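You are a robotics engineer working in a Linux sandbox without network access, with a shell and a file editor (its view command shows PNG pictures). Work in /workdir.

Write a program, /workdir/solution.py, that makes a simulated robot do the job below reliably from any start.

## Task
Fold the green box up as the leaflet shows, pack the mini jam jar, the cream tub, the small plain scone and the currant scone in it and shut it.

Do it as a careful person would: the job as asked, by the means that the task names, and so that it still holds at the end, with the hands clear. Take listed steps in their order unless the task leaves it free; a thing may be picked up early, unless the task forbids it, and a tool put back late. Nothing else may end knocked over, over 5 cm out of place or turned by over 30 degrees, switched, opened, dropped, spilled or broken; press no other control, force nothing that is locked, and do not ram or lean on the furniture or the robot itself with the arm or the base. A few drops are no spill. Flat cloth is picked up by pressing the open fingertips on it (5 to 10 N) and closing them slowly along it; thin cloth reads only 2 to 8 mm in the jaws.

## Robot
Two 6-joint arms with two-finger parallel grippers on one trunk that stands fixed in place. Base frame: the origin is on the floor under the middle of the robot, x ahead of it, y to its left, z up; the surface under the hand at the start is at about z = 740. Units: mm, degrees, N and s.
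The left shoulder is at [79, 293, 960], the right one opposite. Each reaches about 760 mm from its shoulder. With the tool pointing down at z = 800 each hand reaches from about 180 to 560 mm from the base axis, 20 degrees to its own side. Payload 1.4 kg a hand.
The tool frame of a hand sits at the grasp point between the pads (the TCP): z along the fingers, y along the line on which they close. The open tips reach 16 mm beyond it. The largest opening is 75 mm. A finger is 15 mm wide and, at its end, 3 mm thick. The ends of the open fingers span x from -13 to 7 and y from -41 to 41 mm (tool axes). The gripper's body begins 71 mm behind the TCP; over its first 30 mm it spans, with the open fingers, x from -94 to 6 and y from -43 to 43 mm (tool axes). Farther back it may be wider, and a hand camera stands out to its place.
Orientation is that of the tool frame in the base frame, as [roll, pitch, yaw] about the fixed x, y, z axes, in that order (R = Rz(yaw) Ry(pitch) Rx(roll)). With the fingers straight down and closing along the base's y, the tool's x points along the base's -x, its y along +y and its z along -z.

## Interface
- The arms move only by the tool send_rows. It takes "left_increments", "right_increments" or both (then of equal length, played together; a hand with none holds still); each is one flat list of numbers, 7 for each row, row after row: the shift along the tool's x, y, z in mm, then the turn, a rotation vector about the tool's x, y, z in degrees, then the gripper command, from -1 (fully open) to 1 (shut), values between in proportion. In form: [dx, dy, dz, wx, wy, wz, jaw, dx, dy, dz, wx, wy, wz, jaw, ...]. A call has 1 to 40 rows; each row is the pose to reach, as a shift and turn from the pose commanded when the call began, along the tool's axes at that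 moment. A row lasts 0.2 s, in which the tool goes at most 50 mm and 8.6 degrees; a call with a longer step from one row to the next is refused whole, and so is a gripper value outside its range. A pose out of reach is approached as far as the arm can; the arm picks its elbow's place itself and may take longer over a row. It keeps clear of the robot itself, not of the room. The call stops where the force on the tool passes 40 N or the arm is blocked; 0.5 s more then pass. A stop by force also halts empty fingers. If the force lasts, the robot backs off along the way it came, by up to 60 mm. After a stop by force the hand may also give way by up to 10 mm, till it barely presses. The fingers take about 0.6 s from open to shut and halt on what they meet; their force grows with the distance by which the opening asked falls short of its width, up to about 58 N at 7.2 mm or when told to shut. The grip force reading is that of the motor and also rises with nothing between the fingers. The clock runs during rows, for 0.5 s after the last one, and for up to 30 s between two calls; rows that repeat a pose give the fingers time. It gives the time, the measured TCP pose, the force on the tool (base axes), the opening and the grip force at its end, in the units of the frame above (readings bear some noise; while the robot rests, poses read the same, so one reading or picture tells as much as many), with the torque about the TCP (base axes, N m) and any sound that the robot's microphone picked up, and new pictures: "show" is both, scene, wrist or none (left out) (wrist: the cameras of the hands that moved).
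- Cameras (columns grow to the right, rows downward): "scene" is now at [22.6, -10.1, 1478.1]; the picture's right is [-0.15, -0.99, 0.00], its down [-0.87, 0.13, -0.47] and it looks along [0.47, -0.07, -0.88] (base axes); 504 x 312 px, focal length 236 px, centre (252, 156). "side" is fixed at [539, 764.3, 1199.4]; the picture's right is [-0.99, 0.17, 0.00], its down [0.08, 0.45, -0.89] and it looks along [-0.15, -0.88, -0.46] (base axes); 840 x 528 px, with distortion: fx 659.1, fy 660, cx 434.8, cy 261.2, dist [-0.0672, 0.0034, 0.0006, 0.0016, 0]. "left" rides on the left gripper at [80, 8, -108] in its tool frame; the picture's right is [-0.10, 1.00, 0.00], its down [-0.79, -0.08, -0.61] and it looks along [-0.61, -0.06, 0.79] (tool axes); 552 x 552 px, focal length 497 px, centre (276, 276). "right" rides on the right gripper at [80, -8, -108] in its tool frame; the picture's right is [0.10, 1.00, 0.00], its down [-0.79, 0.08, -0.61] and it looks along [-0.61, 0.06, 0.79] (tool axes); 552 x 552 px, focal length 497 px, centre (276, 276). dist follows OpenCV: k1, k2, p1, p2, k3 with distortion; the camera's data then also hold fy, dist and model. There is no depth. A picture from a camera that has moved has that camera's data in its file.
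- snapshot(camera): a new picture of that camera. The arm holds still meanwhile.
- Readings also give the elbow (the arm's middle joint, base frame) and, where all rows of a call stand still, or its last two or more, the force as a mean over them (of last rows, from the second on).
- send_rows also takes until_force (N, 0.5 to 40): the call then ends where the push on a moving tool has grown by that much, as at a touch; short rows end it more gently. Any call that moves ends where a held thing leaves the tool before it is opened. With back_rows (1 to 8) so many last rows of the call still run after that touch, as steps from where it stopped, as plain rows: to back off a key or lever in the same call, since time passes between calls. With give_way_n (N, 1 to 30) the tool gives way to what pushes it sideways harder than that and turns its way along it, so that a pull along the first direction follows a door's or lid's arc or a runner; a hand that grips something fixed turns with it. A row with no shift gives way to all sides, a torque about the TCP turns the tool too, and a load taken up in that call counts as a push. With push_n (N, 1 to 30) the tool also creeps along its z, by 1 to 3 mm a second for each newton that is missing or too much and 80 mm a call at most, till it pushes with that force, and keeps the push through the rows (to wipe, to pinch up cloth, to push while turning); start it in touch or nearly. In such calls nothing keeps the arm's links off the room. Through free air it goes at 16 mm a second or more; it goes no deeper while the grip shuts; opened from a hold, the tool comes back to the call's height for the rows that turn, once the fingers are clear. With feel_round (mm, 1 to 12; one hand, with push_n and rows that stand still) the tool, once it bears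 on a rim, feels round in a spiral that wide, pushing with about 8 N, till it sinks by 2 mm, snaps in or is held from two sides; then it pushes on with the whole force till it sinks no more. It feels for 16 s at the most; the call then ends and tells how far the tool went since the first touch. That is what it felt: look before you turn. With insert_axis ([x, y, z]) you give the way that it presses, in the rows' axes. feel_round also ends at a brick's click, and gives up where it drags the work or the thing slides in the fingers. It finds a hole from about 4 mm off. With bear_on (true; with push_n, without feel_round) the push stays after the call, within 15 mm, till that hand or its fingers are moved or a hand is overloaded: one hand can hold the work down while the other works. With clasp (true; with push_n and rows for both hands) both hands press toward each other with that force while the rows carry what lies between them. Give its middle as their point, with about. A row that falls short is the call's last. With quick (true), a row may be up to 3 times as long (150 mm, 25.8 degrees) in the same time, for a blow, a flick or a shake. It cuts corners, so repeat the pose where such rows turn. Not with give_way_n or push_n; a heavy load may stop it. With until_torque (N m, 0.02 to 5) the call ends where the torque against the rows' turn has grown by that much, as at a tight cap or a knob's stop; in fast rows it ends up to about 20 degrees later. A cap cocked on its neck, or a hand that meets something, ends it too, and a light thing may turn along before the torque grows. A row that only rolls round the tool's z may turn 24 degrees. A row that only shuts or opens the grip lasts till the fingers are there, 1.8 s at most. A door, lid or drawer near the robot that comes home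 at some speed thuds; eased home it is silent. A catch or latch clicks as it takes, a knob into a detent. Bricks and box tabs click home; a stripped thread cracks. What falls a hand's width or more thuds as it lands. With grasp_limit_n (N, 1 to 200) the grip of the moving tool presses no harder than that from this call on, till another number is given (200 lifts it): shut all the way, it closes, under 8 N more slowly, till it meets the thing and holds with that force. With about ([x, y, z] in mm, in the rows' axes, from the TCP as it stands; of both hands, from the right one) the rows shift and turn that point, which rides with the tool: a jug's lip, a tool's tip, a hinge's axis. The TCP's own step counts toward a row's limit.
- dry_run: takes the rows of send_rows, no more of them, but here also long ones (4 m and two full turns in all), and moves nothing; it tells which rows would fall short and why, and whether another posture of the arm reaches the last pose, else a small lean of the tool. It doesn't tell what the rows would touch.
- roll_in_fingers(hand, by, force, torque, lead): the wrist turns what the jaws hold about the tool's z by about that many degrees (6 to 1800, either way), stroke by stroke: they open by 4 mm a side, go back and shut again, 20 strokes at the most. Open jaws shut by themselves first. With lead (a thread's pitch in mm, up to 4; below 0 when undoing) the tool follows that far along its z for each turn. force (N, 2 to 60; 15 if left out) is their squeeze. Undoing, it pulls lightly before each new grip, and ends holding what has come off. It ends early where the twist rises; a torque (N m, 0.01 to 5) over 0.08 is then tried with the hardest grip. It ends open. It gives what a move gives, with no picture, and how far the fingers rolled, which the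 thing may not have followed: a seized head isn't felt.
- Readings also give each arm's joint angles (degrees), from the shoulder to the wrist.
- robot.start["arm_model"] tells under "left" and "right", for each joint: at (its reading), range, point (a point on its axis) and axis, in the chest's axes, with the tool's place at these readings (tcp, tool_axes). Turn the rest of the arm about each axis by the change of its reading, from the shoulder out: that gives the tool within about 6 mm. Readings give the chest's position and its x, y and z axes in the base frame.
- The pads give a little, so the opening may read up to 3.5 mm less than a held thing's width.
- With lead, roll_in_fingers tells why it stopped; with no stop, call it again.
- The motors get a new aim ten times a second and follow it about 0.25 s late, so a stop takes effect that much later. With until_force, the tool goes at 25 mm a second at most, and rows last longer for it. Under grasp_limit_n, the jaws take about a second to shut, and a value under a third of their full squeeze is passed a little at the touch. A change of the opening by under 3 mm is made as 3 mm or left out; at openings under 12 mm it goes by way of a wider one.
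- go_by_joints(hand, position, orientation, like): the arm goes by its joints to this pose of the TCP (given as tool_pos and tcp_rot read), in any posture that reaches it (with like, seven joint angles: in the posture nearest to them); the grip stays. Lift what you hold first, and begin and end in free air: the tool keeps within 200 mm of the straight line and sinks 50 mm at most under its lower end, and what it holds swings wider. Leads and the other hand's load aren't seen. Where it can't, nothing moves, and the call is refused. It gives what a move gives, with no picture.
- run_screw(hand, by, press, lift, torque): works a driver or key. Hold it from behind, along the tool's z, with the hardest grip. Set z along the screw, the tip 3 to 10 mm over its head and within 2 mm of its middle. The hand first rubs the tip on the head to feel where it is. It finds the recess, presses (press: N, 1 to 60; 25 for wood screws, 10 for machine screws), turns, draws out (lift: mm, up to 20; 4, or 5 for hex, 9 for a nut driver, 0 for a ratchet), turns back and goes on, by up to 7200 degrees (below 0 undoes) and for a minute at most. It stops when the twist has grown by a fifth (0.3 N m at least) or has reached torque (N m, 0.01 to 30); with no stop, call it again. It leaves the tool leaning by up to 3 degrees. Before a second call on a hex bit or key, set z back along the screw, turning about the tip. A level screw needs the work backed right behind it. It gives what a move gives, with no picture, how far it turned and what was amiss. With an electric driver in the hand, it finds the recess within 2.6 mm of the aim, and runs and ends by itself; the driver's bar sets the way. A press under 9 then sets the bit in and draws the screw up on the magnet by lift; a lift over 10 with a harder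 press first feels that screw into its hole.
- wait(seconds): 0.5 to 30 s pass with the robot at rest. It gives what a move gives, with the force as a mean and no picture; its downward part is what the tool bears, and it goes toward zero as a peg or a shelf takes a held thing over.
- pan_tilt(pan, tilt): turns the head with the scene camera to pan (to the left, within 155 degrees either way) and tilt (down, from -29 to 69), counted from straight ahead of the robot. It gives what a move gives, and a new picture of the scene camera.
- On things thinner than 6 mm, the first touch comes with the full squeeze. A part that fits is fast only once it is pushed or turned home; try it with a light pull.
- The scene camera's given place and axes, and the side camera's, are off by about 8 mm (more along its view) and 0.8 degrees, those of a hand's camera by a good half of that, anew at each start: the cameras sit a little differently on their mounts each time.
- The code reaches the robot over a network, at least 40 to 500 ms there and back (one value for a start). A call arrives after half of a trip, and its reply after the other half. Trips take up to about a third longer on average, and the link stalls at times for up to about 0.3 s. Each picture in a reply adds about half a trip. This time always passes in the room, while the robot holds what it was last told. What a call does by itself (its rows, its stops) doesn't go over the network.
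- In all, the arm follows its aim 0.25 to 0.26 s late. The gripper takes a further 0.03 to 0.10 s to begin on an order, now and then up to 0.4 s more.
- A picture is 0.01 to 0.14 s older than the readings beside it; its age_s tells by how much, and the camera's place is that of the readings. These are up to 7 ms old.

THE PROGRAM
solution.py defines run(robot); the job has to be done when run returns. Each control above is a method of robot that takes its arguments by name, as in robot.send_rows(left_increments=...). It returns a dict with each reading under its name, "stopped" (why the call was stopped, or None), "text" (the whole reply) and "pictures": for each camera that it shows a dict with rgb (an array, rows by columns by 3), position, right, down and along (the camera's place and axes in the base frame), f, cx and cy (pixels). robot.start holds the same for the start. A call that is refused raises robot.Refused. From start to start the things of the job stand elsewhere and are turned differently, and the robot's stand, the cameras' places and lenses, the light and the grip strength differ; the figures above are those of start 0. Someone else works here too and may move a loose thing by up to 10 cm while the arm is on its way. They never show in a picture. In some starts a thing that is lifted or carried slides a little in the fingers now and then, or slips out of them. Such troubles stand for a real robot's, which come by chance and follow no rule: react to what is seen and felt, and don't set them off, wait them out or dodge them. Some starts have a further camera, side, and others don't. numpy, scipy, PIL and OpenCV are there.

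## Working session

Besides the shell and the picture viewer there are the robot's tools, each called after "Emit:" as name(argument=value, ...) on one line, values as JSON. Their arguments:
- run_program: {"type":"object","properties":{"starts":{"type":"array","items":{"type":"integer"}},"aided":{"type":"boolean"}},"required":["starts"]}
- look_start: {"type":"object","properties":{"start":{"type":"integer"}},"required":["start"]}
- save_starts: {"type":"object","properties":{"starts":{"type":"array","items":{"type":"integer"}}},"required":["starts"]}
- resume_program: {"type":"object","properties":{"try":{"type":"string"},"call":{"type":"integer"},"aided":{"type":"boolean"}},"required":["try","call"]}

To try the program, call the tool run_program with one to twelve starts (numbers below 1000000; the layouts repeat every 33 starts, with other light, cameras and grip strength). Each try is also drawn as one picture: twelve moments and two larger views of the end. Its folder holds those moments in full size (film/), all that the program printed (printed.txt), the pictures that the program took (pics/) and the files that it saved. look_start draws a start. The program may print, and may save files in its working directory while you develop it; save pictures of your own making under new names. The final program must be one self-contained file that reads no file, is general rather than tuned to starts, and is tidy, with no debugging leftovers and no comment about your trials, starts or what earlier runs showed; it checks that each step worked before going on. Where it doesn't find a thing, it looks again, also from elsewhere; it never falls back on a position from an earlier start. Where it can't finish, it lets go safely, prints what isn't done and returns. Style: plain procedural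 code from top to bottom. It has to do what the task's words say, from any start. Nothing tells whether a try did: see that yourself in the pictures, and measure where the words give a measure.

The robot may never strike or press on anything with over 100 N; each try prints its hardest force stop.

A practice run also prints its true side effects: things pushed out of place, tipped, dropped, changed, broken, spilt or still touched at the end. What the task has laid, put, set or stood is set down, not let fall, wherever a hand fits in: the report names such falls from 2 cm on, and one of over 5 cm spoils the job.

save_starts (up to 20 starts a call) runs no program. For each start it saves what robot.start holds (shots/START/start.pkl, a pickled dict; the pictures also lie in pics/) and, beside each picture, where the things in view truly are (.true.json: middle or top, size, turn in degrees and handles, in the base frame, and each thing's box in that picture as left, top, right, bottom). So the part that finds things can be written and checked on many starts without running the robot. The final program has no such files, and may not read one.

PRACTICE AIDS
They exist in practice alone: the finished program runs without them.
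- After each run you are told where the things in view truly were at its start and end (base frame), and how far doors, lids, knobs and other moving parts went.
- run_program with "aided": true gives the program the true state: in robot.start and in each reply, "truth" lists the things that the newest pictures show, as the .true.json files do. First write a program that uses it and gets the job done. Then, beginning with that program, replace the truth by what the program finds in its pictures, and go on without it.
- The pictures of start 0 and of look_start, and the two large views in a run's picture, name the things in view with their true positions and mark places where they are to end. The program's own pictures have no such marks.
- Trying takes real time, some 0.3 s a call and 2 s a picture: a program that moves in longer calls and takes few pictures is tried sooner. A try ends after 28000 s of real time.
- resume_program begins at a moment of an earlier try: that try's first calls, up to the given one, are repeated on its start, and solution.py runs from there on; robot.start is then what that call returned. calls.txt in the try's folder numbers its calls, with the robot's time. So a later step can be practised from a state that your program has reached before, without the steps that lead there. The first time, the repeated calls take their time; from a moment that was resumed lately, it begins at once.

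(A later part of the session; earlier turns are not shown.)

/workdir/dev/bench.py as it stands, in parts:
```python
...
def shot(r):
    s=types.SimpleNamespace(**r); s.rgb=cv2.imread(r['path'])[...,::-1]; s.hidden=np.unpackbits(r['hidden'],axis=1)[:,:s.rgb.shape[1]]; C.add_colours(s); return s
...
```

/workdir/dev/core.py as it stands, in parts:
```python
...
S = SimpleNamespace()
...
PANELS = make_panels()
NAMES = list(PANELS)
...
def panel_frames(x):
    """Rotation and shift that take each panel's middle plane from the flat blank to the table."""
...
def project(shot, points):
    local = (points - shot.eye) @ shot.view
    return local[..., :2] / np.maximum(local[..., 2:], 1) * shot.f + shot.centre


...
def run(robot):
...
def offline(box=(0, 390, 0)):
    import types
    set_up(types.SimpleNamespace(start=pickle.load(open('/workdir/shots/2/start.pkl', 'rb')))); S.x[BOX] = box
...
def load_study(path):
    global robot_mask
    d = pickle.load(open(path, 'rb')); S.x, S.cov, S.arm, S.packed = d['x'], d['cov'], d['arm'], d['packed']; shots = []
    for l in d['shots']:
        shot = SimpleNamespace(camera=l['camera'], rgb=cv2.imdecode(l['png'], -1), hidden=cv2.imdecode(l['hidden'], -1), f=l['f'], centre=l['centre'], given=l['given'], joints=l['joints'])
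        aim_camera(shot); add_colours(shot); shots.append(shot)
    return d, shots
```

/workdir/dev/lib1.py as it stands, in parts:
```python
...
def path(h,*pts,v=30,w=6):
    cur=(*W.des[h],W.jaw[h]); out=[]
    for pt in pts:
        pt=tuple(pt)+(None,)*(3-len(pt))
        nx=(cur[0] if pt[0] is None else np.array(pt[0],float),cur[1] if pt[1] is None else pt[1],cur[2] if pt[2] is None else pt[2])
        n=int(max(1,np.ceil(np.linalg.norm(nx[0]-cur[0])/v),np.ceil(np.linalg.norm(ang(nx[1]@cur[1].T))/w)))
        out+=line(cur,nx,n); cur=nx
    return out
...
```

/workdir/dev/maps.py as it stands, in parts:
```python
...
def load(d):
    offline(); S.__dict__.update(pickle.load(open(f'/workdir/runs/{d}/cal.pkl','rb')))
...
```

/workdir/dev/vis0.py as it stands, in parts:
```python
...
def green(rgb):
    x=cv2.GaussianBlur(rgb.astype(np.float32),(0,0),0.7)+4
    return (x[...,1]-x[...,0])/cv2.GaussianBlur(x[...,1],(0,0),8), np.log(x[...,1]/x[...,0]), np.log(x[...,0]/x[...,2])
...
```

```bash
cd /workdir && python3 - <<'EOF'
import pickle,sys,numpy as np
sys.path.insert(0,'/workdir/dev')
from core import NAMES
H=pickle.load(open('dev/study_base.pkl','rb'))
r=[]
for h in H:
    f=[f for f in h['fits'][-2:] if f[0]=='scene'][0]
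    r.append((round(f[1]/f[2],2),h['path'][14:],h['where'],h['fits'][-2:],{n:(round(h['x'][3+k]),round(h['truth'][n])) for k,n in enumerate(NAMES) if n in h['truth'] and abs(h['x'][3+k]-h['truth'][n])>5}))
for x in sorted(r)[:25]: print(*x)
print()
for x in r:
    if x[-1] and 'pack' not in x[2]: print(x[1],x[2],x[-1])
EOF
```

```text
0.4 100_start425/study/346.pkl fold_left/raise_side [('scene', 123, 307), ('left', 134, 179)] {'right front ear': (-23, -15)}
0.41 101_start425/study/386.pkl fold_box/lock_sides [('scene', 103, 253), ('right', 28, 166)] {'left top': (90, 82), 'left inner': (90, 98)}
0.59 100_start425/study/356.pkl hold_front/carry_box [('scene', 161, 275), ('right', 126, 163)] {'back': (40, 27)}
0.59 100_start425/study/362.pkl fold_right/fold_front_ear [('scene', 147, 251), ('right', 111, 155)] {'back': (40, 28)}
0.59 101_start425/study/368.pkl fold_box/stand_back_wall [('scene', 171, 289), ('left', 132, 157)] {'right outer': (42, 54)}
0.63 101_start425/study/334.pkl fold_left/raise_side [('scene', 214, 339), ('left', 173, 183)] {}
0.64 100_start425/study/380.pkl fold_box/lock_sides [('scene', 198, 308), ('left', 115, 160)] {}
0.68 101_start425/study/312.pkl fold_box/fold_left [('scene', 243, 355), ('left', 171, 179)] {}
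0.69 100_start425/study/333.pkl fold_box/fold_left [('scene', 240, 347), ('left', 175, 184)] {'right front ear': (-24, -15)}
0.69 101_start425/study/294.pkl fold_box/fold_left [('scene', 252, 367), ('left', 188, 194)] {}
0.69 101_start425/study/303.pkl fold_box/fold_left [('scene', 249, 360), ('left', 174, 181)] {}
0.7 101_start425/study/285.pkl <genexpr>/fold_back_ear [('scene', 259, 371), ('left', 218, 222)] {}
0.7 101_start425/study/321.pkl fold_box/fold_left [('scene', 242, 344), ('left', 173, 179)] {}
0.7 101_start425/study/325.pkl fold_left/carry_box [('scene', 237, 338), ('left', 176, 185)] {}
0.71 100_start425/study/297.pkl <genexpr>/fold_back_ear [('scene', 250, 350), ('left', 221, 225)] {'right front ear': (-26, -15)}
0.71 101_start425/study/272.pkl hold_front/carry_box [('scene', 266, 376), ('left', 238, 255)] {}
0.72 100_start425/study/324.pkl fold_box/fold_left [('scene', 244, 338), ('left', 178, 186)] {'right front ear': (-24, -15)}
0.72 100_start425/study/337.pkl fold_left/carry_box [('scene', 226, 312), ('left', 191, 204)] {'right front ear': (-23, -15)}
0.72 100_start425/study/350.pkl fold_box/fold_left [('scene', 248, 343), ('right', 115, 230)] {'floor': (35, 30), 'right front ear': (-22, -15)}
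0.72 101_start425/study/278.pkl fold_left/fold_front_ear [('scene', 258, 357), ('left', 224, 237)] {}
0.73 100_start425/study/306.pkl fold_box/fold_left [('scene', 250, 341), ('left', 190, 195)] {'right front ear': (-25, -15)}
0.73 100_start425/study/315.pkl fold_box/fold_left [('scene', 248, 340), ('left', 187, 192)] {'right front ear': (-25, -15)}
0.75 100_start425/study/284.pkl hold_front/carry_box [('scene', 256, 342), ('left', 225, 245)] {'right front ear': (-27, -15)}
0.76 100_start425/study/290.pkl fold_left/fold_front_ear [('scene', 259, 340), ('left', 224, 237)] {'right front ear': (-27, -15)}
0.78 100_start425/study/371.pkl fold_right/raise_side [('scene', 208, 268), ('right', 101, 152)] {}

099_start396/study/173.pkl fold_box/fold_front_wall {'front': (21, 15)}
099_start396/study/307.pkl fold_box/lock_sides {'left top': (90, 81), 'left inner': (90, 99)}
099_start396/study/329.pkl fold_box/lock_sides {'left top': (90, 82), 'left inner': (90, 98), 'right top': (90, 82), 'right inner': (90, 98)}
099_start396/study/414.pkl fold_wings/fold_wing {'left top': (90, 82), 'right top': (90, 82), 'right inner': (90, 98)}
099_start396/study/426.pkl fold_wings/fold_wing {'left top': (90, 82), 'left inner': (90, 98), 'right top': (90, 82)}
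099_start396/study/432.pkl shut/fold_wings {'left top': (90, 82), 'left inner': (90, 98), 'right top': (90, 82), 'right inner': (90, 98)}
099_start396/study/445.pkl close_lid/crush_tuck {'left top': (90, 82), 'left inner': (90, 98)}
099_start396/study/483.pkl close_lid/lid_is_shut {'right top': (90, 82), 'right inner': (90, 97)}
099_start400/study/300.pkl fold_box/lock_sides {'left top': (90, 83), 'left inner': (90, 98)}
099_start400/study/322.pkl fold_box/lock_sides {'left top': (90, 82), 'left inner': (90, 97), 'right top': (90, 82), 'right inner': (90, 97)}
099_start400/study/430.pkl fold_wings/fold_wing {'left top': (90, 82), 'right top': (90, 82), 'right inner': (90, 97)}
099_start400/study/442.pkl fold_wings/fold_wing {'left top': (90, 82), 'left inner': (90, 97), 'right top': (90, 82)}
099_start400/study/448.pkl shut/fold_wings {'left top': (90, 82), 'left inner': (90, 97), 'right top': (90, 82), 'right inner': (90, 97)}
099_start400/study/461.pkl close_lid/crush_tuck {'left top': (90, 83), 'left inner': (90, 97)}
099_start400/study/497.pkl close_lid/lid_is_shut {'right top': (90, 82), 'right inner': (90, 97)}
099_start408/study/288.pkl fold_box/lock_sides {'left top': (90, 82), 'left inner': (90, 98)}
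099_start408/study/310.pkl fold_box/lock_sides {'left top': (90, 82), 'left inner': (90, 97), 'right top': (90, 82), 'right inner': (90, 97)}
099_start408/study/411.pkl fold_wings/fold_wing {'left top': (90, 82), 'left wing': (99, 91), 'right top': (90, 82), 'right inner': (90, 97)}
099_start408/study/423.pkl fold_wings/fold_wing {'left top': (90, 82), 'left inner': (90, 97), 'left wing': (99, 91), 'right top': (90, 82)}
099_start408/study/429.pkl shut/fold_wings {'left top': (90, 82), 'left inner': (90, 97), 'left wing': (99, 91), 'right top': (90, 82), 'right inner': (90, 97)}
099_start408/study/442.pkl close_lid/crush_tuck {'left top': (90, 82), 'left inner': (90, 97), 'left wing': (99, 91)}
099_start408/study/478.pkl close_lid/lid_is_shut {'right top': (90, 82), 'right inner': (90, 97)}
099_start413/study/310.pkl fold_box/lock_sides {'left top': (90, 83), 'left inner': (90, 98)}
099_start413/study/332.pkl fold_box/lock_sides {'left top': (90, 83), 'left inner': (90, 96), 'right top': (90, 82), 'right inner': (90, 97)}
099_start413/study/415.pkl fold_wings/fold_wing {'left top': (90, 83), 'right top': (90, 82), 'right inner': (90, 97)}
099_start413/study/427.pkl fold_wings/fold_wing {'left top': (90, 83), 'left inner': (90, 96), 'right top': (90, 82)}
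099_start413/study/433.pkl shut/fold_wings {'left top': (90, 83), 'left inner': (90, 96), 'right top': (90, 82), 'right inner': (90, 97)}
099_start413/study/446.pkl close_lid/crush_tuck {'left top': (90, 83), 'left inner': (90, 96)}
099_start413/study/486.pkl close_lid/lid_is_shut {'right top': (90, 82), 'right inner': (90, 97)}
099_start417/study/159.pkl fold_box/fold_front_wall {'front': (22, 15)}
099_start417/study/297.pkl fold_box/lock_sides {'left top': (90, 81), 'left inner': (90, 99)}
099_start417/study/319.pkl fold_box/lock_sides {'left top': (90, 81), 'left inner': (90, 98), 'right top': (90, 81), 'right inner': (90, 98)}
099_start417/study/403.pkl fold_wings/fold_wing {'left top': (90, 82), 'left wing': (96, 91), 'right top': (90, 81), 'right inner': (90, 98)}
099_start417/study/415.pkl fold_wings/fold_wing {'left top': (90, 82), 'left inner': (90, 98), 'right top': (90, 81)}
099_start417/study/421.pkl shut/fold_wings {'left top': (90, 82), 'left inner': (90, 98), 'right top': (90, 81), 'right inner': (90, 98)}
099_start417/study/434.pkl close_lid/crush_tuck {'left top': (90, 82), 'left inner': (90, 97)}
099_start417/study/468.pkl close_lid/lid_is_shut {'right top': (90, 81), 'right inner': (90, 98)}
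100_start339/study/284.pkl fold_box/lock_sides {'left top': (90, 82), 'left inner': (90, 98)}
100_start339/study/306.pkl fold_box/lock_sides {'left top': (90, 82), 'left inner': (90, 98), 'right top': (90, 82), 'right inner': (90, 97)}
100_start339/study/390.pkl fold_wings/fold_wing {'left top': (90, 82), 'right top': (90, 82), 'right inner': (90, 97)}
100_start339/study/402.pkl fold_wings/fold_wing {'left top': (90, 82), 'left inner': (90, 97), 'right top': (90, 82), 'right wing': (99, 92)}
100_start339/study/408.pkl shut/fold_wings {'left top': (90, 82), 'left inner': (90, 97), 'right top': (90, 82), 'right inner': (90, 97), 'right wing': (99, 92)}
100_start339/study/421.pkl close_lid/crush_tuck {'left top': (90, 82), 'left inner': (90, 97)}
100_start339/study/460.pkl close_lid/lid_is_shut {'right top': (90, 82), 'right inner': (90, 97), 'right wing': (99, 92)}
100_start353/study/198.pkl fold_box/fold_front_wall {'front': (24, 18)}
100_start353/study/324.pkl fold_box/lock_sides {'left top': (90, 81), 'left inner': (90, 99)}
100_start353/study/346.pkl fold_box/lock_sides {'left top': (90, 81), 'left inner': (90, 98), 'right top': (90, 82), 'right inner': (90, 97)}
100_start353/study/466.pkl fold_wings/fold_wing {'left top': (90, 82), 'left wing': (96, 91), 'right top': (90, 82), 'right inner': (90, 97)}
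100_start353/study/478.pkl fold_wings/fold_wing {'left top': (90, 82), 'left inner': (90, 98), 'right top': (90, 82), 'right wing': (97, 91)}
100_start353/study/484.pkl shut/fold_wings {'left top': (90, 82), 'left inner': (90, 98), 'right top': (90, 82), 'right inner': (90, 97)}
100_start353/study/497.pkl close_lid/crush_tuck {'left top': (90, 82), 'left inner': (90, 98)}
100_start353/study/531.pkl close_lid/lid_is_shut {'right top': (90, 82), 'right inner': (90, 97)}
100_start378/study/288.pkl fold_box/lock_sides {'left top': (90, 83), 'left inner': (90, 98)}
100_start378/study/310.pkl fold_box/lock_sides {'left top': (90, 83), 'left inner': (90, 96), 'right top': (90, 82), 'right inner': (90, 97)}
100_start378/study/419.pkl fold_wings/fold_wing {'left top': (90, 83), 'left wing': (96, 91), 'right top': (90, 82), 'right inner': (90, 97)}
100_start378/study/431.pkl fold_wings/fold_wing {'left top': (90, 83), 'left inner': (90, 96), 'left wing': (96, 91), 'right top': (90, 82), 'right wing': (96, 91)}
100_start378/study/437.pkl shut/fold_wings {'left top': (90, 83), 'left inner': (90, 96), 'left wing': (96, 91), 'right top': (90, 82), 'right inner': (90, 97), 'right wing': (96, 91)}
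100_start378/study/450.pkl close_lid/crush_tuck {'left top': (90, 83), 'left inner': (90, 96), 'left wing': (96, 91)}
100_start378/study/491.pkl close_lid/lid_is_shut {'right top': (90, 82), 'right inner': (90, 97), 'right wing': (96, 91)}
100_start425/study/277.pkl fold_box/fold_front_wall {'left front ear': (-27, -15), 'right front ear': (-28, -15)}
100_start425/study/284.pkl hold_front/carry_box {'right front ear': (-27, -15)}
100_start425/study/290.pkl fold_left/fold_front_ear {'right front ear': (-27, -15)}
100_start425/study/297.pkl <genexpr>/fold_back_ear {'right front ear': (-26, -15)}
100_start425/study/306.pkl fold_box/fold_left {'right front ear': (-25, -15)}
100_start425/study/315.pkl fold_box/fold_left {'right front ear': (-25, -15)}
100_start425/study/324.pkl fold_box/fold_left {'right front ear': (-24, -15)}
100_start425/study/333.pkl fold_box/fold_left {'right front ear': (-24, -15)}
100_start425/study/337.pkl fold_left/carry_box {'right front ear': (-23, -15)}
100_start425/study/346.pkl fold_left/raise_side {'right front ear': (-23, -15)}
100_start425/study/350.pkl fold_box/fold_left {'floor': (35, 30), 'right front ear': (-22, -15)}
100_start425/study/356.pkl hold_front/carry_box {'back': (40, 27)}
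100_start425/study/362.pkl fold_right/fold_front_ear {'back': (40, 28)}
100_start77/study/312.pkl fold_box/lock_sides {'left top': (90, 82), 'left inner': (90, 98)}
100_start77/study/334.pkl fold_box/lock_sides {'left top': (90, 82), 'left inner': (90, 97), 'right top': (90, 81), 'right inner': (90, 98)}
100_start77/study/419.pkl fold_wings/fold_wing {'left top': (90, 82), 'left wing': (96, 90), 'right top': (90, 81), 'right inner': (90, 98)}
100_start77/study/431.pkl fold_wings/fold_wing {'left top': (90, 82), 'left inner': (90, 97), 'right top': (90, 81)}
100_start77/study/437.pkl shut/fold_wings {'left top': (90, 82), 'left inner': (90, 97), 'right top': (90, 81), 'right inner': (90, 98)}
100_start77/study/450.pkl close_lid/crush_tuck {'left top': (90, 82), 'left inner': (90, 97)}
100_start77/study/485.pkl close_lid/lid_is_shut {'right top': (90, 82), 'right inner': (90, 98)}
100_start999/study/183.pkl fold_box/fold_front_wall {'front': (22, 15)}
100_start999/study/317.pkl fold_box/lock_sides {'left top': (90, 82), 'left inner': (90, 99)}
100_start999/study/339.pkl fold_box/lock_sides {'left top': (90, 82), 'left inner': (90, 98), 'right top': (90, 81), 'right inner': (90, 98)}
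100_start999/study/422.pkl fold_wings/fold_wing {'left top': (90, 82), 'left wing': (96, 90), 'right top': (90, 81), 'right inner': (90, 98)}
100_start999/study/434.pkl fold_wings/fold_wing {'left top': (90, 82), 'left inner': (90, 98), 'left wing': (96, 90), 'right top': (90, 81)}
100_start999/study/440.pkl shut/fold_wings {'left top': (90, 82), 'left inner': (90, 98), 'left wing': (96, 90), 'right top': (90, 81), 'right inner': (90, 98)}
100_start999/study/453.pkl close_lid/crush_tuck {'left top': (90, 82), 'left inner': (90, 97), 'left wing': (96, 90)}
100_start999/study/490.pkl close_lid/lid_is_shut {'right top': (90, 82), 'right inner': (90, 98)}
101_start417/study/299.pkl fold_box/lock_sides {'left top': (90, 82), 'left inner': (90, 98)}
101_start417/study/321.pkl fold_box/lock_sides {'left top': (90, 82), 'left inner': (90, 97), 'right top': (90, 82), 'right inner': (90, 97)}
101_start417/study/405.pkl fold_wings/fold_wing {'left top': (90, 82), 'left wing': (96, 91), 'right top': (90, 82), 'right inner': (90, 97)}
101_start417/study/417.pkl fold_wings/fold_wing {'left top': (90, 82), 'left inner': (90, 97), 'right top': (90, 82)}
101_start417/study/423.pkl shut/fold_wings {'left top': (90, 82), 'left inner': (90, 97), 'right top': (90, 82), 'right inner': (90, 97)}
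101_start417/study/436.pkl close_lid/crush_tuck {'left top': (90, 83), 'left inner': (90, 97)}
101_start417/study/472.pkl close_lid/lid_is_shut {'right top': (90, 83), 'right inner': (90, 96)}
101_start425/study/368.pkl fold_box/stand_back_wall {'right outer': (42, 54)}
101_start425/study/386.pkl fold_box/lock_sides {'left top': (90, 82), 'left inner': (90, 98)}
101_start430/study/353.pkl fold_box/lock_sides {'left top': (90, 82), 'left inner': (90, 99)}
101_start430/study/375.pkl fold_box/lock_sides {'left top': (90, 81), 'left inner': (90, 98), 'right top': (90, 82), 'right inner': (90, 97)}
101_start430/study/459.pkl fold_wings/fold_wing {'left top': (90, 82), 'right top': (90, 82), 'right inner': (90, 97)}
101_start430/study/471.pkl fold_wings/fold_wing {'left top': (90, 82), 'left inner': (90, 98), 'right top': (90, 82)}
101_start430/study/477.pkl shut/fold_wings {'left top': (90, 82), 'left inner': (90, 98), 'right top': (90, 82), 'right inner': (90, 97)}
101_start430/study/490.pkl close_lid/crush_tuck {'left top': (90, 82), 'left inner': (90, 98)}
101_start430/study/526.pkl close_lid/lid_is_shut {'right top': (90, 83), 'right inner': (90, 97)}
101_start440/study/177.pkl fold_box/fold_front_wall {'front': (22, 15)}
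101_start440/study/309.pkl fold_box/lock_sides {'left top': (90, 82), 'left inner': (90, 99)}
101_start440/study/339.pkl fold_box/lock_sides {'left top': (90, 82), 'left inner': (90, 98), 'right top': (90, 82), 'right inner': (90, 98)}
101_start440/study/423.pkl fold_wings/fold_wing {'left top': (90, 82), 'right top': (90, 82), 'right inner': (90, 98)}
101_start440/study/435.pkl fold_wings/fold_wing {'left top': (90, 82), 'left inner': (90, 98), 'right top': (90, 82)}
101_start440/study/441.pkl shut/fold_wings {'left top': (90, 82), 'left inner': (90, 98), 'right top': (90, 82), 'right inner': (90, 98)}
101_start440/study/454.pkl close_lid/crush_tuck {'left top': (90, 82), 'left inner': (90, 98)}
101_start440/study/489.pkl close_lid/lid_is_shut {'right top': (90, 82), 'right inner': (90, 98)}
101_start450/study/173.pkl fold_box/fold_front_wall {'front': (21, 16)}
101_start450/study/311.pkl fold_box/lock_sides {'left top': (90, 82), 'left inner': (90, 98)}
101_start450/study/333.pkl fold_box/lock_sides {'left top': (90, 82), 'left inner': (90, 97), 'right top': (90, 82), 'right inner': (90, 98)}
101_start450/study/417.pkl fold_wings/fold_wing {'left top': (90, 82), 'right top': (90, 82), 'right inner': (90, 98)}
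101_start450/study/429.pkl fold_wings/fold_wing {'left top': (90, 82), 'left inner': (90, 97), 'left wing': (96, 91), 'right top': (90, 82)}
101_start450/study/435.pkl shut/fold_wings {'left top': (90, 82), 'left inner': (90, 97), 'left wing': (96, 91), 'right top': (90, 82), 'right inner': (90, 98)}
101_start450/study/448.pkl close_lid/crush_tuck {'left top': (90, 82), 'left inner': (90, 97), 'left wing': (96, 91)}
101_start450/study/489.pkl close_lid/lid_is_shut {'right top': (90, 82), 'right inner': (90, 97)}
101_start458/study/376.pkl fold_box/lock_sides {'left top': (90, 82), 'left inner': (90, 98)}
101_start458/study/398.pkl fold_box/lock_sides {'left top': (90, 82), 'left inner': (90, 97), 'right top': (90, 83), 'right inner': (90, 96)}
101_start458/study/481.pkl fold_wings/fold_wing {'left top': (90, 82), 'right top': (90, 83), 'right inner': (90, 96)}
101_start458/study/493.pkl fold_wings/fold_wing {'left top': (90, 82), 'left inner': (90, 97), 'right top': (90, 83)}
101_start458/study/499.pkl shut/fold_wings {'left top': (90, 82), 'left inner': (90, 97), 'right top': (90, 83), 'right inner': (90, 96)}
101_start458/study/512.pkl close_lid/crush_tuck {'left top': (90, 84), 'left inner': (90, 95)}
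101_start458/study/548.pkl close_lid/lid_is_shut {'right top': (90, 83), 'right inner': (90, 96)}
```

```bash
cd /workdir && grep -n "\.green\|0\.13\|0\.11" src/*.py | cut -c1-170; cat > dev/t_green.py <<'EOF'
import os; os.environ['OMP_NUM_THREADS']=os.environ['OPENBLAS_NUM_THREADS']='1'
import sys; sys.path.insert(0,'/workdir/dev')
import core as C; from core import *
import glob,collections
offline()
def mask_of(shot):
    R,t=panel_frames(S.x); m=np.zeros(shot.green.shape,np.uint8)
    for k,name in enumerate(NAMES):
        c=np.array(PANELS[name][3])@R[k][:,:2].T+t[k]
        cv2.fillPoly(m,[np.int32(np.clip(project(shot,c)-0.5,-4000,4000)*8)],1,shift=3)
    return m
def one(run):
    out=collections.defaultdict(lambda:([],[]))
    for p in sorted(glob.glob(run+'/study/*.pkl')):
        d,shots=load_study(p)
        if d['packed']: continue
        for s in shots:
            m=mask_of(s); k=5 if s.camera=='scene' else 25
            inn=(cv2.erode(m,np.ones((k,k)))>0)&(s.hidden==0); o=(cv2.dilate(m,np.ones((3*k,3*k)))>0)&(cv2.dilate(m,np.ones((k+2,k+2)))==0)&(s.hidden==0)
            out[s.camera][0].append(s.green[inn][::3]); out[s.camera][1].append(s.green[o][::3])
    return run[14:],{c:(np.percentile(np.concatenate(v[0]),(10,25,50,75)),np.percentile(np.concatenate(v[1]),(50,80))) for c,v in out.items()}
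if __name__=='__main__':
    import multiprocessing as M
    np.set_printoptions(precision=2,suppress=True,floatmode='fixed')
    with M.Pool(2) as P:
        for r,o in P.map(one,sorted(os.path.dirname(p) for p in glob.glob('/workdir/runs/*/study'))):
            print(r,*[f"{c[0]} {o[c][0]} {o[c][1]}" for c in ('scene','left','right') if c in o])
EOF
python3 dev/t_green.py
```

```text
src/d_see.py:90:    shot.green = np.log(green / np.maximum(red, 0.9 * blue))
src/d_see.py:156:    green, contrast = sample(shot.green, line, np.nan), sample(shot.contrast, line, np.nan)
src/d_see.py:158:    fits = (green[:, 5 - inside:-5 - inside] > 0.13) & (np.minimum(green[:, 7:-3], green[:, 9:-1]) < 0.11)
src/e_find.py:35:    view.wood = seen & (abs(view.red + 0.04) < 0.13) & (abs(view.yellow) < 0.16)
src/e_find.py:36:    view.card = seen & (sample(shot.green, pixels) > 0.13) & (view.yellow > -0.55)
src/g_fold.py:39:        mask = np.zeros(shot.green.shape, np.uint8)
src/g_fold.py:45:        total += (2 * np.count_nonzero(shot.green[covered] > 0.13) - covered.sum()) * scale ** 2
src/h_shut.py:37:    log("filled", np.mean(sample(shot.green, project(shot, np.array(points))) < 0.11))  #DEV
src/h_shut.py:38:    return np.mean(sample(shot.green, project(shot, np.array(points))) < 0.11) > 0.5
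096_start377 s [0.24 0.29 0.32 0.34] [-0.23 -0.22] l [0.22 0.27 0.31 0.33] [-0.24 -0.23] r [0.22 0.29 0.32 0.34] [-0.23 -0.21]
096_start378 s [0.25 0.30 0.32 0.34] [-0.24 -0.23] l [0.18 0.23 0.27 0.30] [-0.27 -0.26] r [0.19 0.26 0.29 0.30] [-0.27 -0.25]
096_start379 s [0.25 0.30 0.32 0.33] [-0.23 -0.22] l [0.26 0.32 0.35 0.38] [-0.19 -0.18] r [0.27 0.33 0.36 0.38] [-0.20 -0.18]
096_start380 s [0.28 0.33 0.36 0.37] [-0.21 -0.20] l [0.25 0.30 0.34 0.36] [-0.21 -0.20] r [0.23 0.30 0.32 0.34] [-0.21 -0.20]
096_start387 s [0.27 0.31 0.34 0.36] [-0.22 -0.21] l [0.25 0.30 0.34 0.36] [-0.21 -0.20] r [0.23 0.31 0.34 0.36] [-0.21 -0.20]
096_start388 s [0.23 0.29 0.32 0.34] [-0.24 -0.23] l [0.14 0.19 0.24 0.26] [-0.30 -0.29] r [0.16 0.23 0.26 0.28] [-0.29 -0.27]
096_start389 s [0.29 0.34 0.37 0.39] [-0.19 -0.18] l [0.24 0.28 0.32 0.34] [-0.23 -0.22] r [0.28 0.34 0.37 0.39] [-0.19 -0.17]
096_start390 s [0.27 0.32 0.35 0.37] [-0.21 -0.20] l [0.27 0.30 0.33 0.36] [-0.20 -0.20] r [0.21 0.28 0.30 0.32] [-0.26 -0.24]
096_start391 s [0.29 0.34 0.37 0.38] [-0.20 -0.19] l [0.20 0.26 0.29 0.31] [-0.26 -0.25] r [0.24 0.31 0.33 0.35] [-0.23 -0.21]
096_start393 s [0.26 0.31 0.34 0.36] [-0.22 -0.21] l [0.16 0.20 0.23 0.25] [-0.31 -0.30] r [0.14 0.21 0.24 0.26] [-0.32 -0.30]
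096_start394 s [0.27 0.32 0.34 0.36] [-0.22 -0.21] l [0.26 0.30 0.33 0.35] [-0.22 -0.21] r [0.27 0.34 0.36 0.38] [-0.21 -0.19]
096_start395 s [0.25 0.30 0.32 0.34] [-0.24 -0.23] l [0.19 0.24 0.28 0.31] [-0.26 -0.25] r [0.24 0.31 0.33 0.35] [-0.22 -0.20]
099_start396 s [0.20 0.27 0.30 0.31] [-0.26 -0.25] l [0.22 0.25 0.28 0.30] [-0.27 -0.26] r [0.21 0.27 0.30 0.32] [-0.26 -0.24]
099_start400 s [0.25 0.30 0.33 0.35] [-0.23 -0.22] l [0.30 0.34 0.36 0.38] [-0.20 -0.19] r [0.24 0.31 0.33 0.35] [-0.24 -0.23]
099_start408 s [0.21 0.25 0.28 0.30] [-0.28 -0.27] l [0.23 0.27 0.29 0.31] [-0.25 -0.24] r [0.22 0.27 0.30 0.32] [-0.25 -0.24]
099_start413 s [0.21 0.27 0.29 0.31] [-0.26 -0.25] l [0.23 0.28 0.30 0.32] [-0.25 -0.23] r [0.21 0.28 0.31 0.32] [-0.25 -0.24]
099_start417 s [0.24 0.29 0.31 0.33] [-0.26 -0.24] l [0.22 0.26 0.29 0.31] [-0.27 -0.26] r [0.25 0.31 0.34 0.35] [-0.22 -0.20]
100_start339 s [0.24 0.30 0.33 0.35] [-0.24 -0.23] l [0.27 0.32 0.34 0.37] [-0.21 -0.19] r [0.20 0.28 0.31 0.33] [-0.24 -0.23]
100_start353 s [0.23 0.30 0.33 0.35] [-0.22 -0.21] l [0.19 0.24 0.27 0.29] [-0.27 -0.27] r [0.24 0.32 0.34 0.36] [-0.20 -0.18]
100_start378 s [0.25 0.30 0.32 0.34] [-0.24 -0.23] l [0.20 0.25 0.28 0.30] [-0.27 -0.26] r [0.19 0.26 0.29 0.31] [-0.27 -0.25]
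100_start425 s [0.09 0.17 0.20 0.22] [-0.36 -0.34] l [0.23 0.27 0.30 0.31] [-0.26 -0.24] r [0.23 0.27 0.30 0.32] [-0.26 -0.24]
100_start77 s [0.23 0.27 0.29 0.30] [-0.28 -0.27] l [0.28 0.31 0.33 0.35] [-0.21 -0.20] r [0.26 0.30 0.32 0.34] [-0.23 -0.21]
100_start999 s [0.22 0.27 0.29 0.31] [-0.27 -0.26] l [0.24 0.28 0.31 0.33] [-0.24 -0.23] r [0.24 0.31 0.34 0.36] [-0.22 -0.20]
101_start417 s [0.24 0.29 0.31 0.33] [-0.26 -0.24] l [0.22 0.26 0.29 0.31] [-0.27 -0.26] r [0.25 0.31 0.33 0.35] [-0.22 -0.21]
101_start425 s [0.10 0.16 0.20 0.22] [-0.36 -0.34] l [0.23 0.27 0.30 0.31] [-0.26 -0.25] r [0.18 0.26 0.29 0.32] [-0.25 -0.23]
101_start430 s [0.20 0.26 0.29 0.31] [-0.26 -0.25] l [0.29 0.33 0.35 0.37] [-0.19 -0.18] r [0.26 0.33 0.35 0.37] [-0.21 -0.20]
101_start440 s [0.18 0.24 0.27 0.29] [-0.28 -0.27] l [0.23 0.27 0.30 0.32] [-0.25 -0.24] r [0.24 0.30 0.33 0.35] [-0.23 -0.21]
101_start450 s [0.22 0.28 0.31 0.33] [-0.26 -0.24] l [0.19 0.23 0.26 0.29] [-0.29 -0.28] r [0.15 0.23 0.26 0.28] [-0.28 -0.26]
101_start458 s [0.19 0.25 0.28 0.30] [-0.28 -0.27] l [0.20 0.24 0.26 0.28] [-0.29 -0.28] r [0.23 0.30 0.32 0.34] [-0.24 -0.22]
```

```bash
cd /workdir && cat src/e_find.py
```

```text
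# ---------------------------------------------------------------- seeing the table

# For each kind of thing: its radius, the band of heights in which it has its colour, and the grip for it.
KINDS = {"jar": (21.5, 30, 42, 20), "tub": (26, 30, 35, 10), "scone": (24.5, 20, 34, 4)}
THINGS = {"jar": "jar", "tub": "tub", "first scone": "scone", "second scone": "scone"}
CELL = 4.0
TABLE = np.stack(np.meshgrid(np.arange(-700, 700, CELL), np.arange(100, 900, CELL)), -1)


def disc(radius, cell, smear=np.zeros(2)):
    """A round kernel, drawn out by the smear to either side."""
    count = int((radius + np.linalg.norm(smear)) / cell) + 1
    offsets = np.stack(np.meshgrid(*[np.arange(-count, count + 1) * cell] * 2), -1)
    nearest = np.clip(offsets @ smear / (smear @ smear + 1e-9), -1, 1)[..., None] * smear
    return np.clip((radius - np.linalg.norm(offsets - nearest, axis=2)) / cell + 0.5, 0, 1).astype(np.float32)


def summed(image, kernel):
    return cv2.filter2D(np.float32(image), -1, kernel, borderType=cv2.BORDER_CONSTANT)


def plan_view(shot, places, z):
    """A picture laid out at a height: its red and its yellow beyond the wood's, and what shows.
    The cameras bleach what is bright; that is undone, so that hues hold in sunlight."""
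    pixels = project(shot, np.dstack([places, np.full(places.shape[:2], z)]))
    cell = places[0, 1, 0] - places[0, 0, 0]
    colours = np.array([cv2.GaussianBlur(sample(shot.smooth[..., k], pixels, 100), (0, 0), 2 / cell)
                        for k in range(3)])
    red, green, blue = np.log(colours) - np.log(1 - 0.75 * (colours / 259) ** 2.2) / 2.2
    red, yellow = red - green, green - blue
    seen = (sample(shot.hidden, pixels, 1) == 0) & (np.linalg.norm(places - shot.eye[:2], axis=2) < 7 * shot.eye[2])
    wood = seen & (red > 0.1) & (red < 0.48) & (yellow > 0.3)
    tint = (np.median(red[wood]), np.median(yellow[wood])) if wood.sum() > 0.1 * seen.sum() else (0.3, 0.54)
    view = SimpleNamespace(red=red - tint[0], yellow=yellow - tint[1], seen=seen)
    view.wood = seen & (abs(view.red + 0.04) < 0.13) & (abs(view.yellow) < 0.16)
    view.card = seen & (sample(shot.green, pixels) > 0.13) & (view.yellow > -0.55)
    view.busy = np.hypot(*np.gradient(np.log(colours[1]), cell)) > 0.03
    view.glare = (colours[0] > 243) & (colours[2] > 170)
    return view


def thing_scores(shot, kind, places):
    """How well a thing of this kind fits at each place, and how cluttered it is there."""
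    radius, low, top, _ = KINDS[kind]
    cell, z, near = places[0, 1, 0] - places[0, 0, 0], (low + top) / 2, shot.camera != "scene"
    view = plan_view(shot, places, z)
    green = summed(view.card, disc(7, cell)) > 0.5
    if kind == "tub":
        match = np.clip((-view.red - view.yellow - 0.92 + 0.18 * (near & ~green)) / 0.15, 0, 1) * ~view.card
    elif kind == "jar":
        match = np.clip((view.red - view.yellow - 0.22) / 0.15, 0, 1) * (view.red > -0.08)
    else:
        plain = view.wood & (view.red > -0.07)
        around = summed(view.red * plain, disc(80, cell)) / (summed(plain, disc(80, cell)) + 1)
        match = np.clip((view.red - around - 0.01) / 0.07, 0, 1) * (view.yellow > -0.14) * (view.red < 0.4)
        match, radius = np.maximum(match, view.glare), radius - 3
    clutter = np.where(view.seen, (view.busy | ~view.wood) & ~green, 0.35 * near)
    smear = near * (places.mean((0, 1)) - shot.eye[:2]) * (top - z) / (shot.eye[2] - z)

    def share(image, inner, outer, least):
        kernel, hole = disc(outer, cell, smear), disc(inner, cell, smear) * (inner > 0)
        kernel -= np.pad(hole, (len(kernel) - len(hole)) // 2)
        return summed(image, kernel) / np.maximum(summed(view.seen, kernel), least * kernel.sum())

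    match = match * view.seen
    return (share(match, 0, radius, 0.7) - share(match, radius + 3, radius + 16, 0.5),
            share(clutter, radius + 22, radius + 50, 1 if near else 0.5))


def spot_things(shot, kind, places, least, likely=(), shyness=0.8):
    """The places of things of a kind, best first. Less will do at a likely place, and in clutter it takes more."""
    (fit, clutter), found = thing_scores(shot, kind, places), []
    scores = fit - shyness * clutter
    for place in likely:
        scores += 0.2 * (np.linalg.norm(places - place, axis=2) < 18)
    while len(found) < 4 and scores.max() > least:
        away = np.linalg.norm(places - places[np.unravel_index(scores.argmax(), scores.shape)], axis=2)
        weights = np.maximum(fit - 0.85 * fit[away < 15].max(), 0) * (away < 15)
        found.append(np.tensordot(weights, places) / weights.sum())
        scores[away < 42] = 0
    return found


def find_blank(shot):
    """The place and turn at which the flat blank covers the picture's green best, and how well."""
    view = plan_view(shot, TABLE, CARD)
    green = np.where(view.card, 1.0, -1.0 * view.seen)
    steps = np.arange(-81, 82) * CELL
    square, best = np.stack(np.meshgrid(steps, steps), -1), (0, None)
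    for yaw in range(-180, 180, 3):
        shape = np.float32(panel_at(turned(square, -yaw)) >= 0)
        scores = summed(green, shape) / shape.sum()
        if scores.max() > best[0]:
            best = (scores.max(), (*TABLE[np.unravel_index(scores.argmax(), scores.shape)], yaw))
    return best


def on_blank(places, box, margin):
    """Which cells of the table's map lie within a margin of the flat blank."""
    inside = panel_at(turned(places - box[:2], -box[2])) >= 0
    return ndimage.distance_transform_edt(~inside) * CELL < margin


def map_room(shot):
    """Map how far each place is from the table's edges and from whatever else stands on it."""
    view = plan_view(shot, TABLE, 0)
    ours = on_blank(TABLE, S.x[BOX], 16)
    for place in S.things.values():
        shadow = shot.eye[:2] + (place - shot.eye[:2]) * shot.eye[2] / (shot.eye[2] - 20)
        ours |= np.linalg.norm(TABLE - shadow, axis=2) < 52
    taken = ndimage.binary_opening(~view.wood & ~ours, np.ones((2, 2)))
    taken |= view.busy & ~ours & (summed(taken & view.seen, disc(44, CELL)) > 12)
    taken = ndimage.binary_closing(np.pad(taken, 9, "edge"), disc(28, CELL) > 0.5)[9:-9, 9:-9]
    S.floor_room = ndimage.distance_transform_edt(~taken) * CELL
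    front = int(np.percentile(np.argmax(~taken[:, 100:250], axis=0), 70))
    S.table_front = TABLE[front, 0, 1]
    S.table_end = TABLE[0, -1, 0] - CELL * np.median(np.argmax(~taken[front + 8:front + 70, ::-1], axis=1))
    taken[:front + 8] = False
    hidden = ndimage.binary_dilation(~view.seen, iterations=8)
    taken = taken[tuple(ndimage.distance_transform_edt(hidden, return_indices=True)[1])]
    S.air_room = (ndimage.distance_transform_edt(~taken) - ndimage.distance_transform_edt(taken)) * CELL


def room(distances, places):
    cells = (np.asarray(places)[..., :2] - TABLE[0, 0]) / CELL
    return ndimage.map_coordinates(distances, [cells[..., 1:], cells[..., :1]], order=1, mode="nearest")[..., 0]
```

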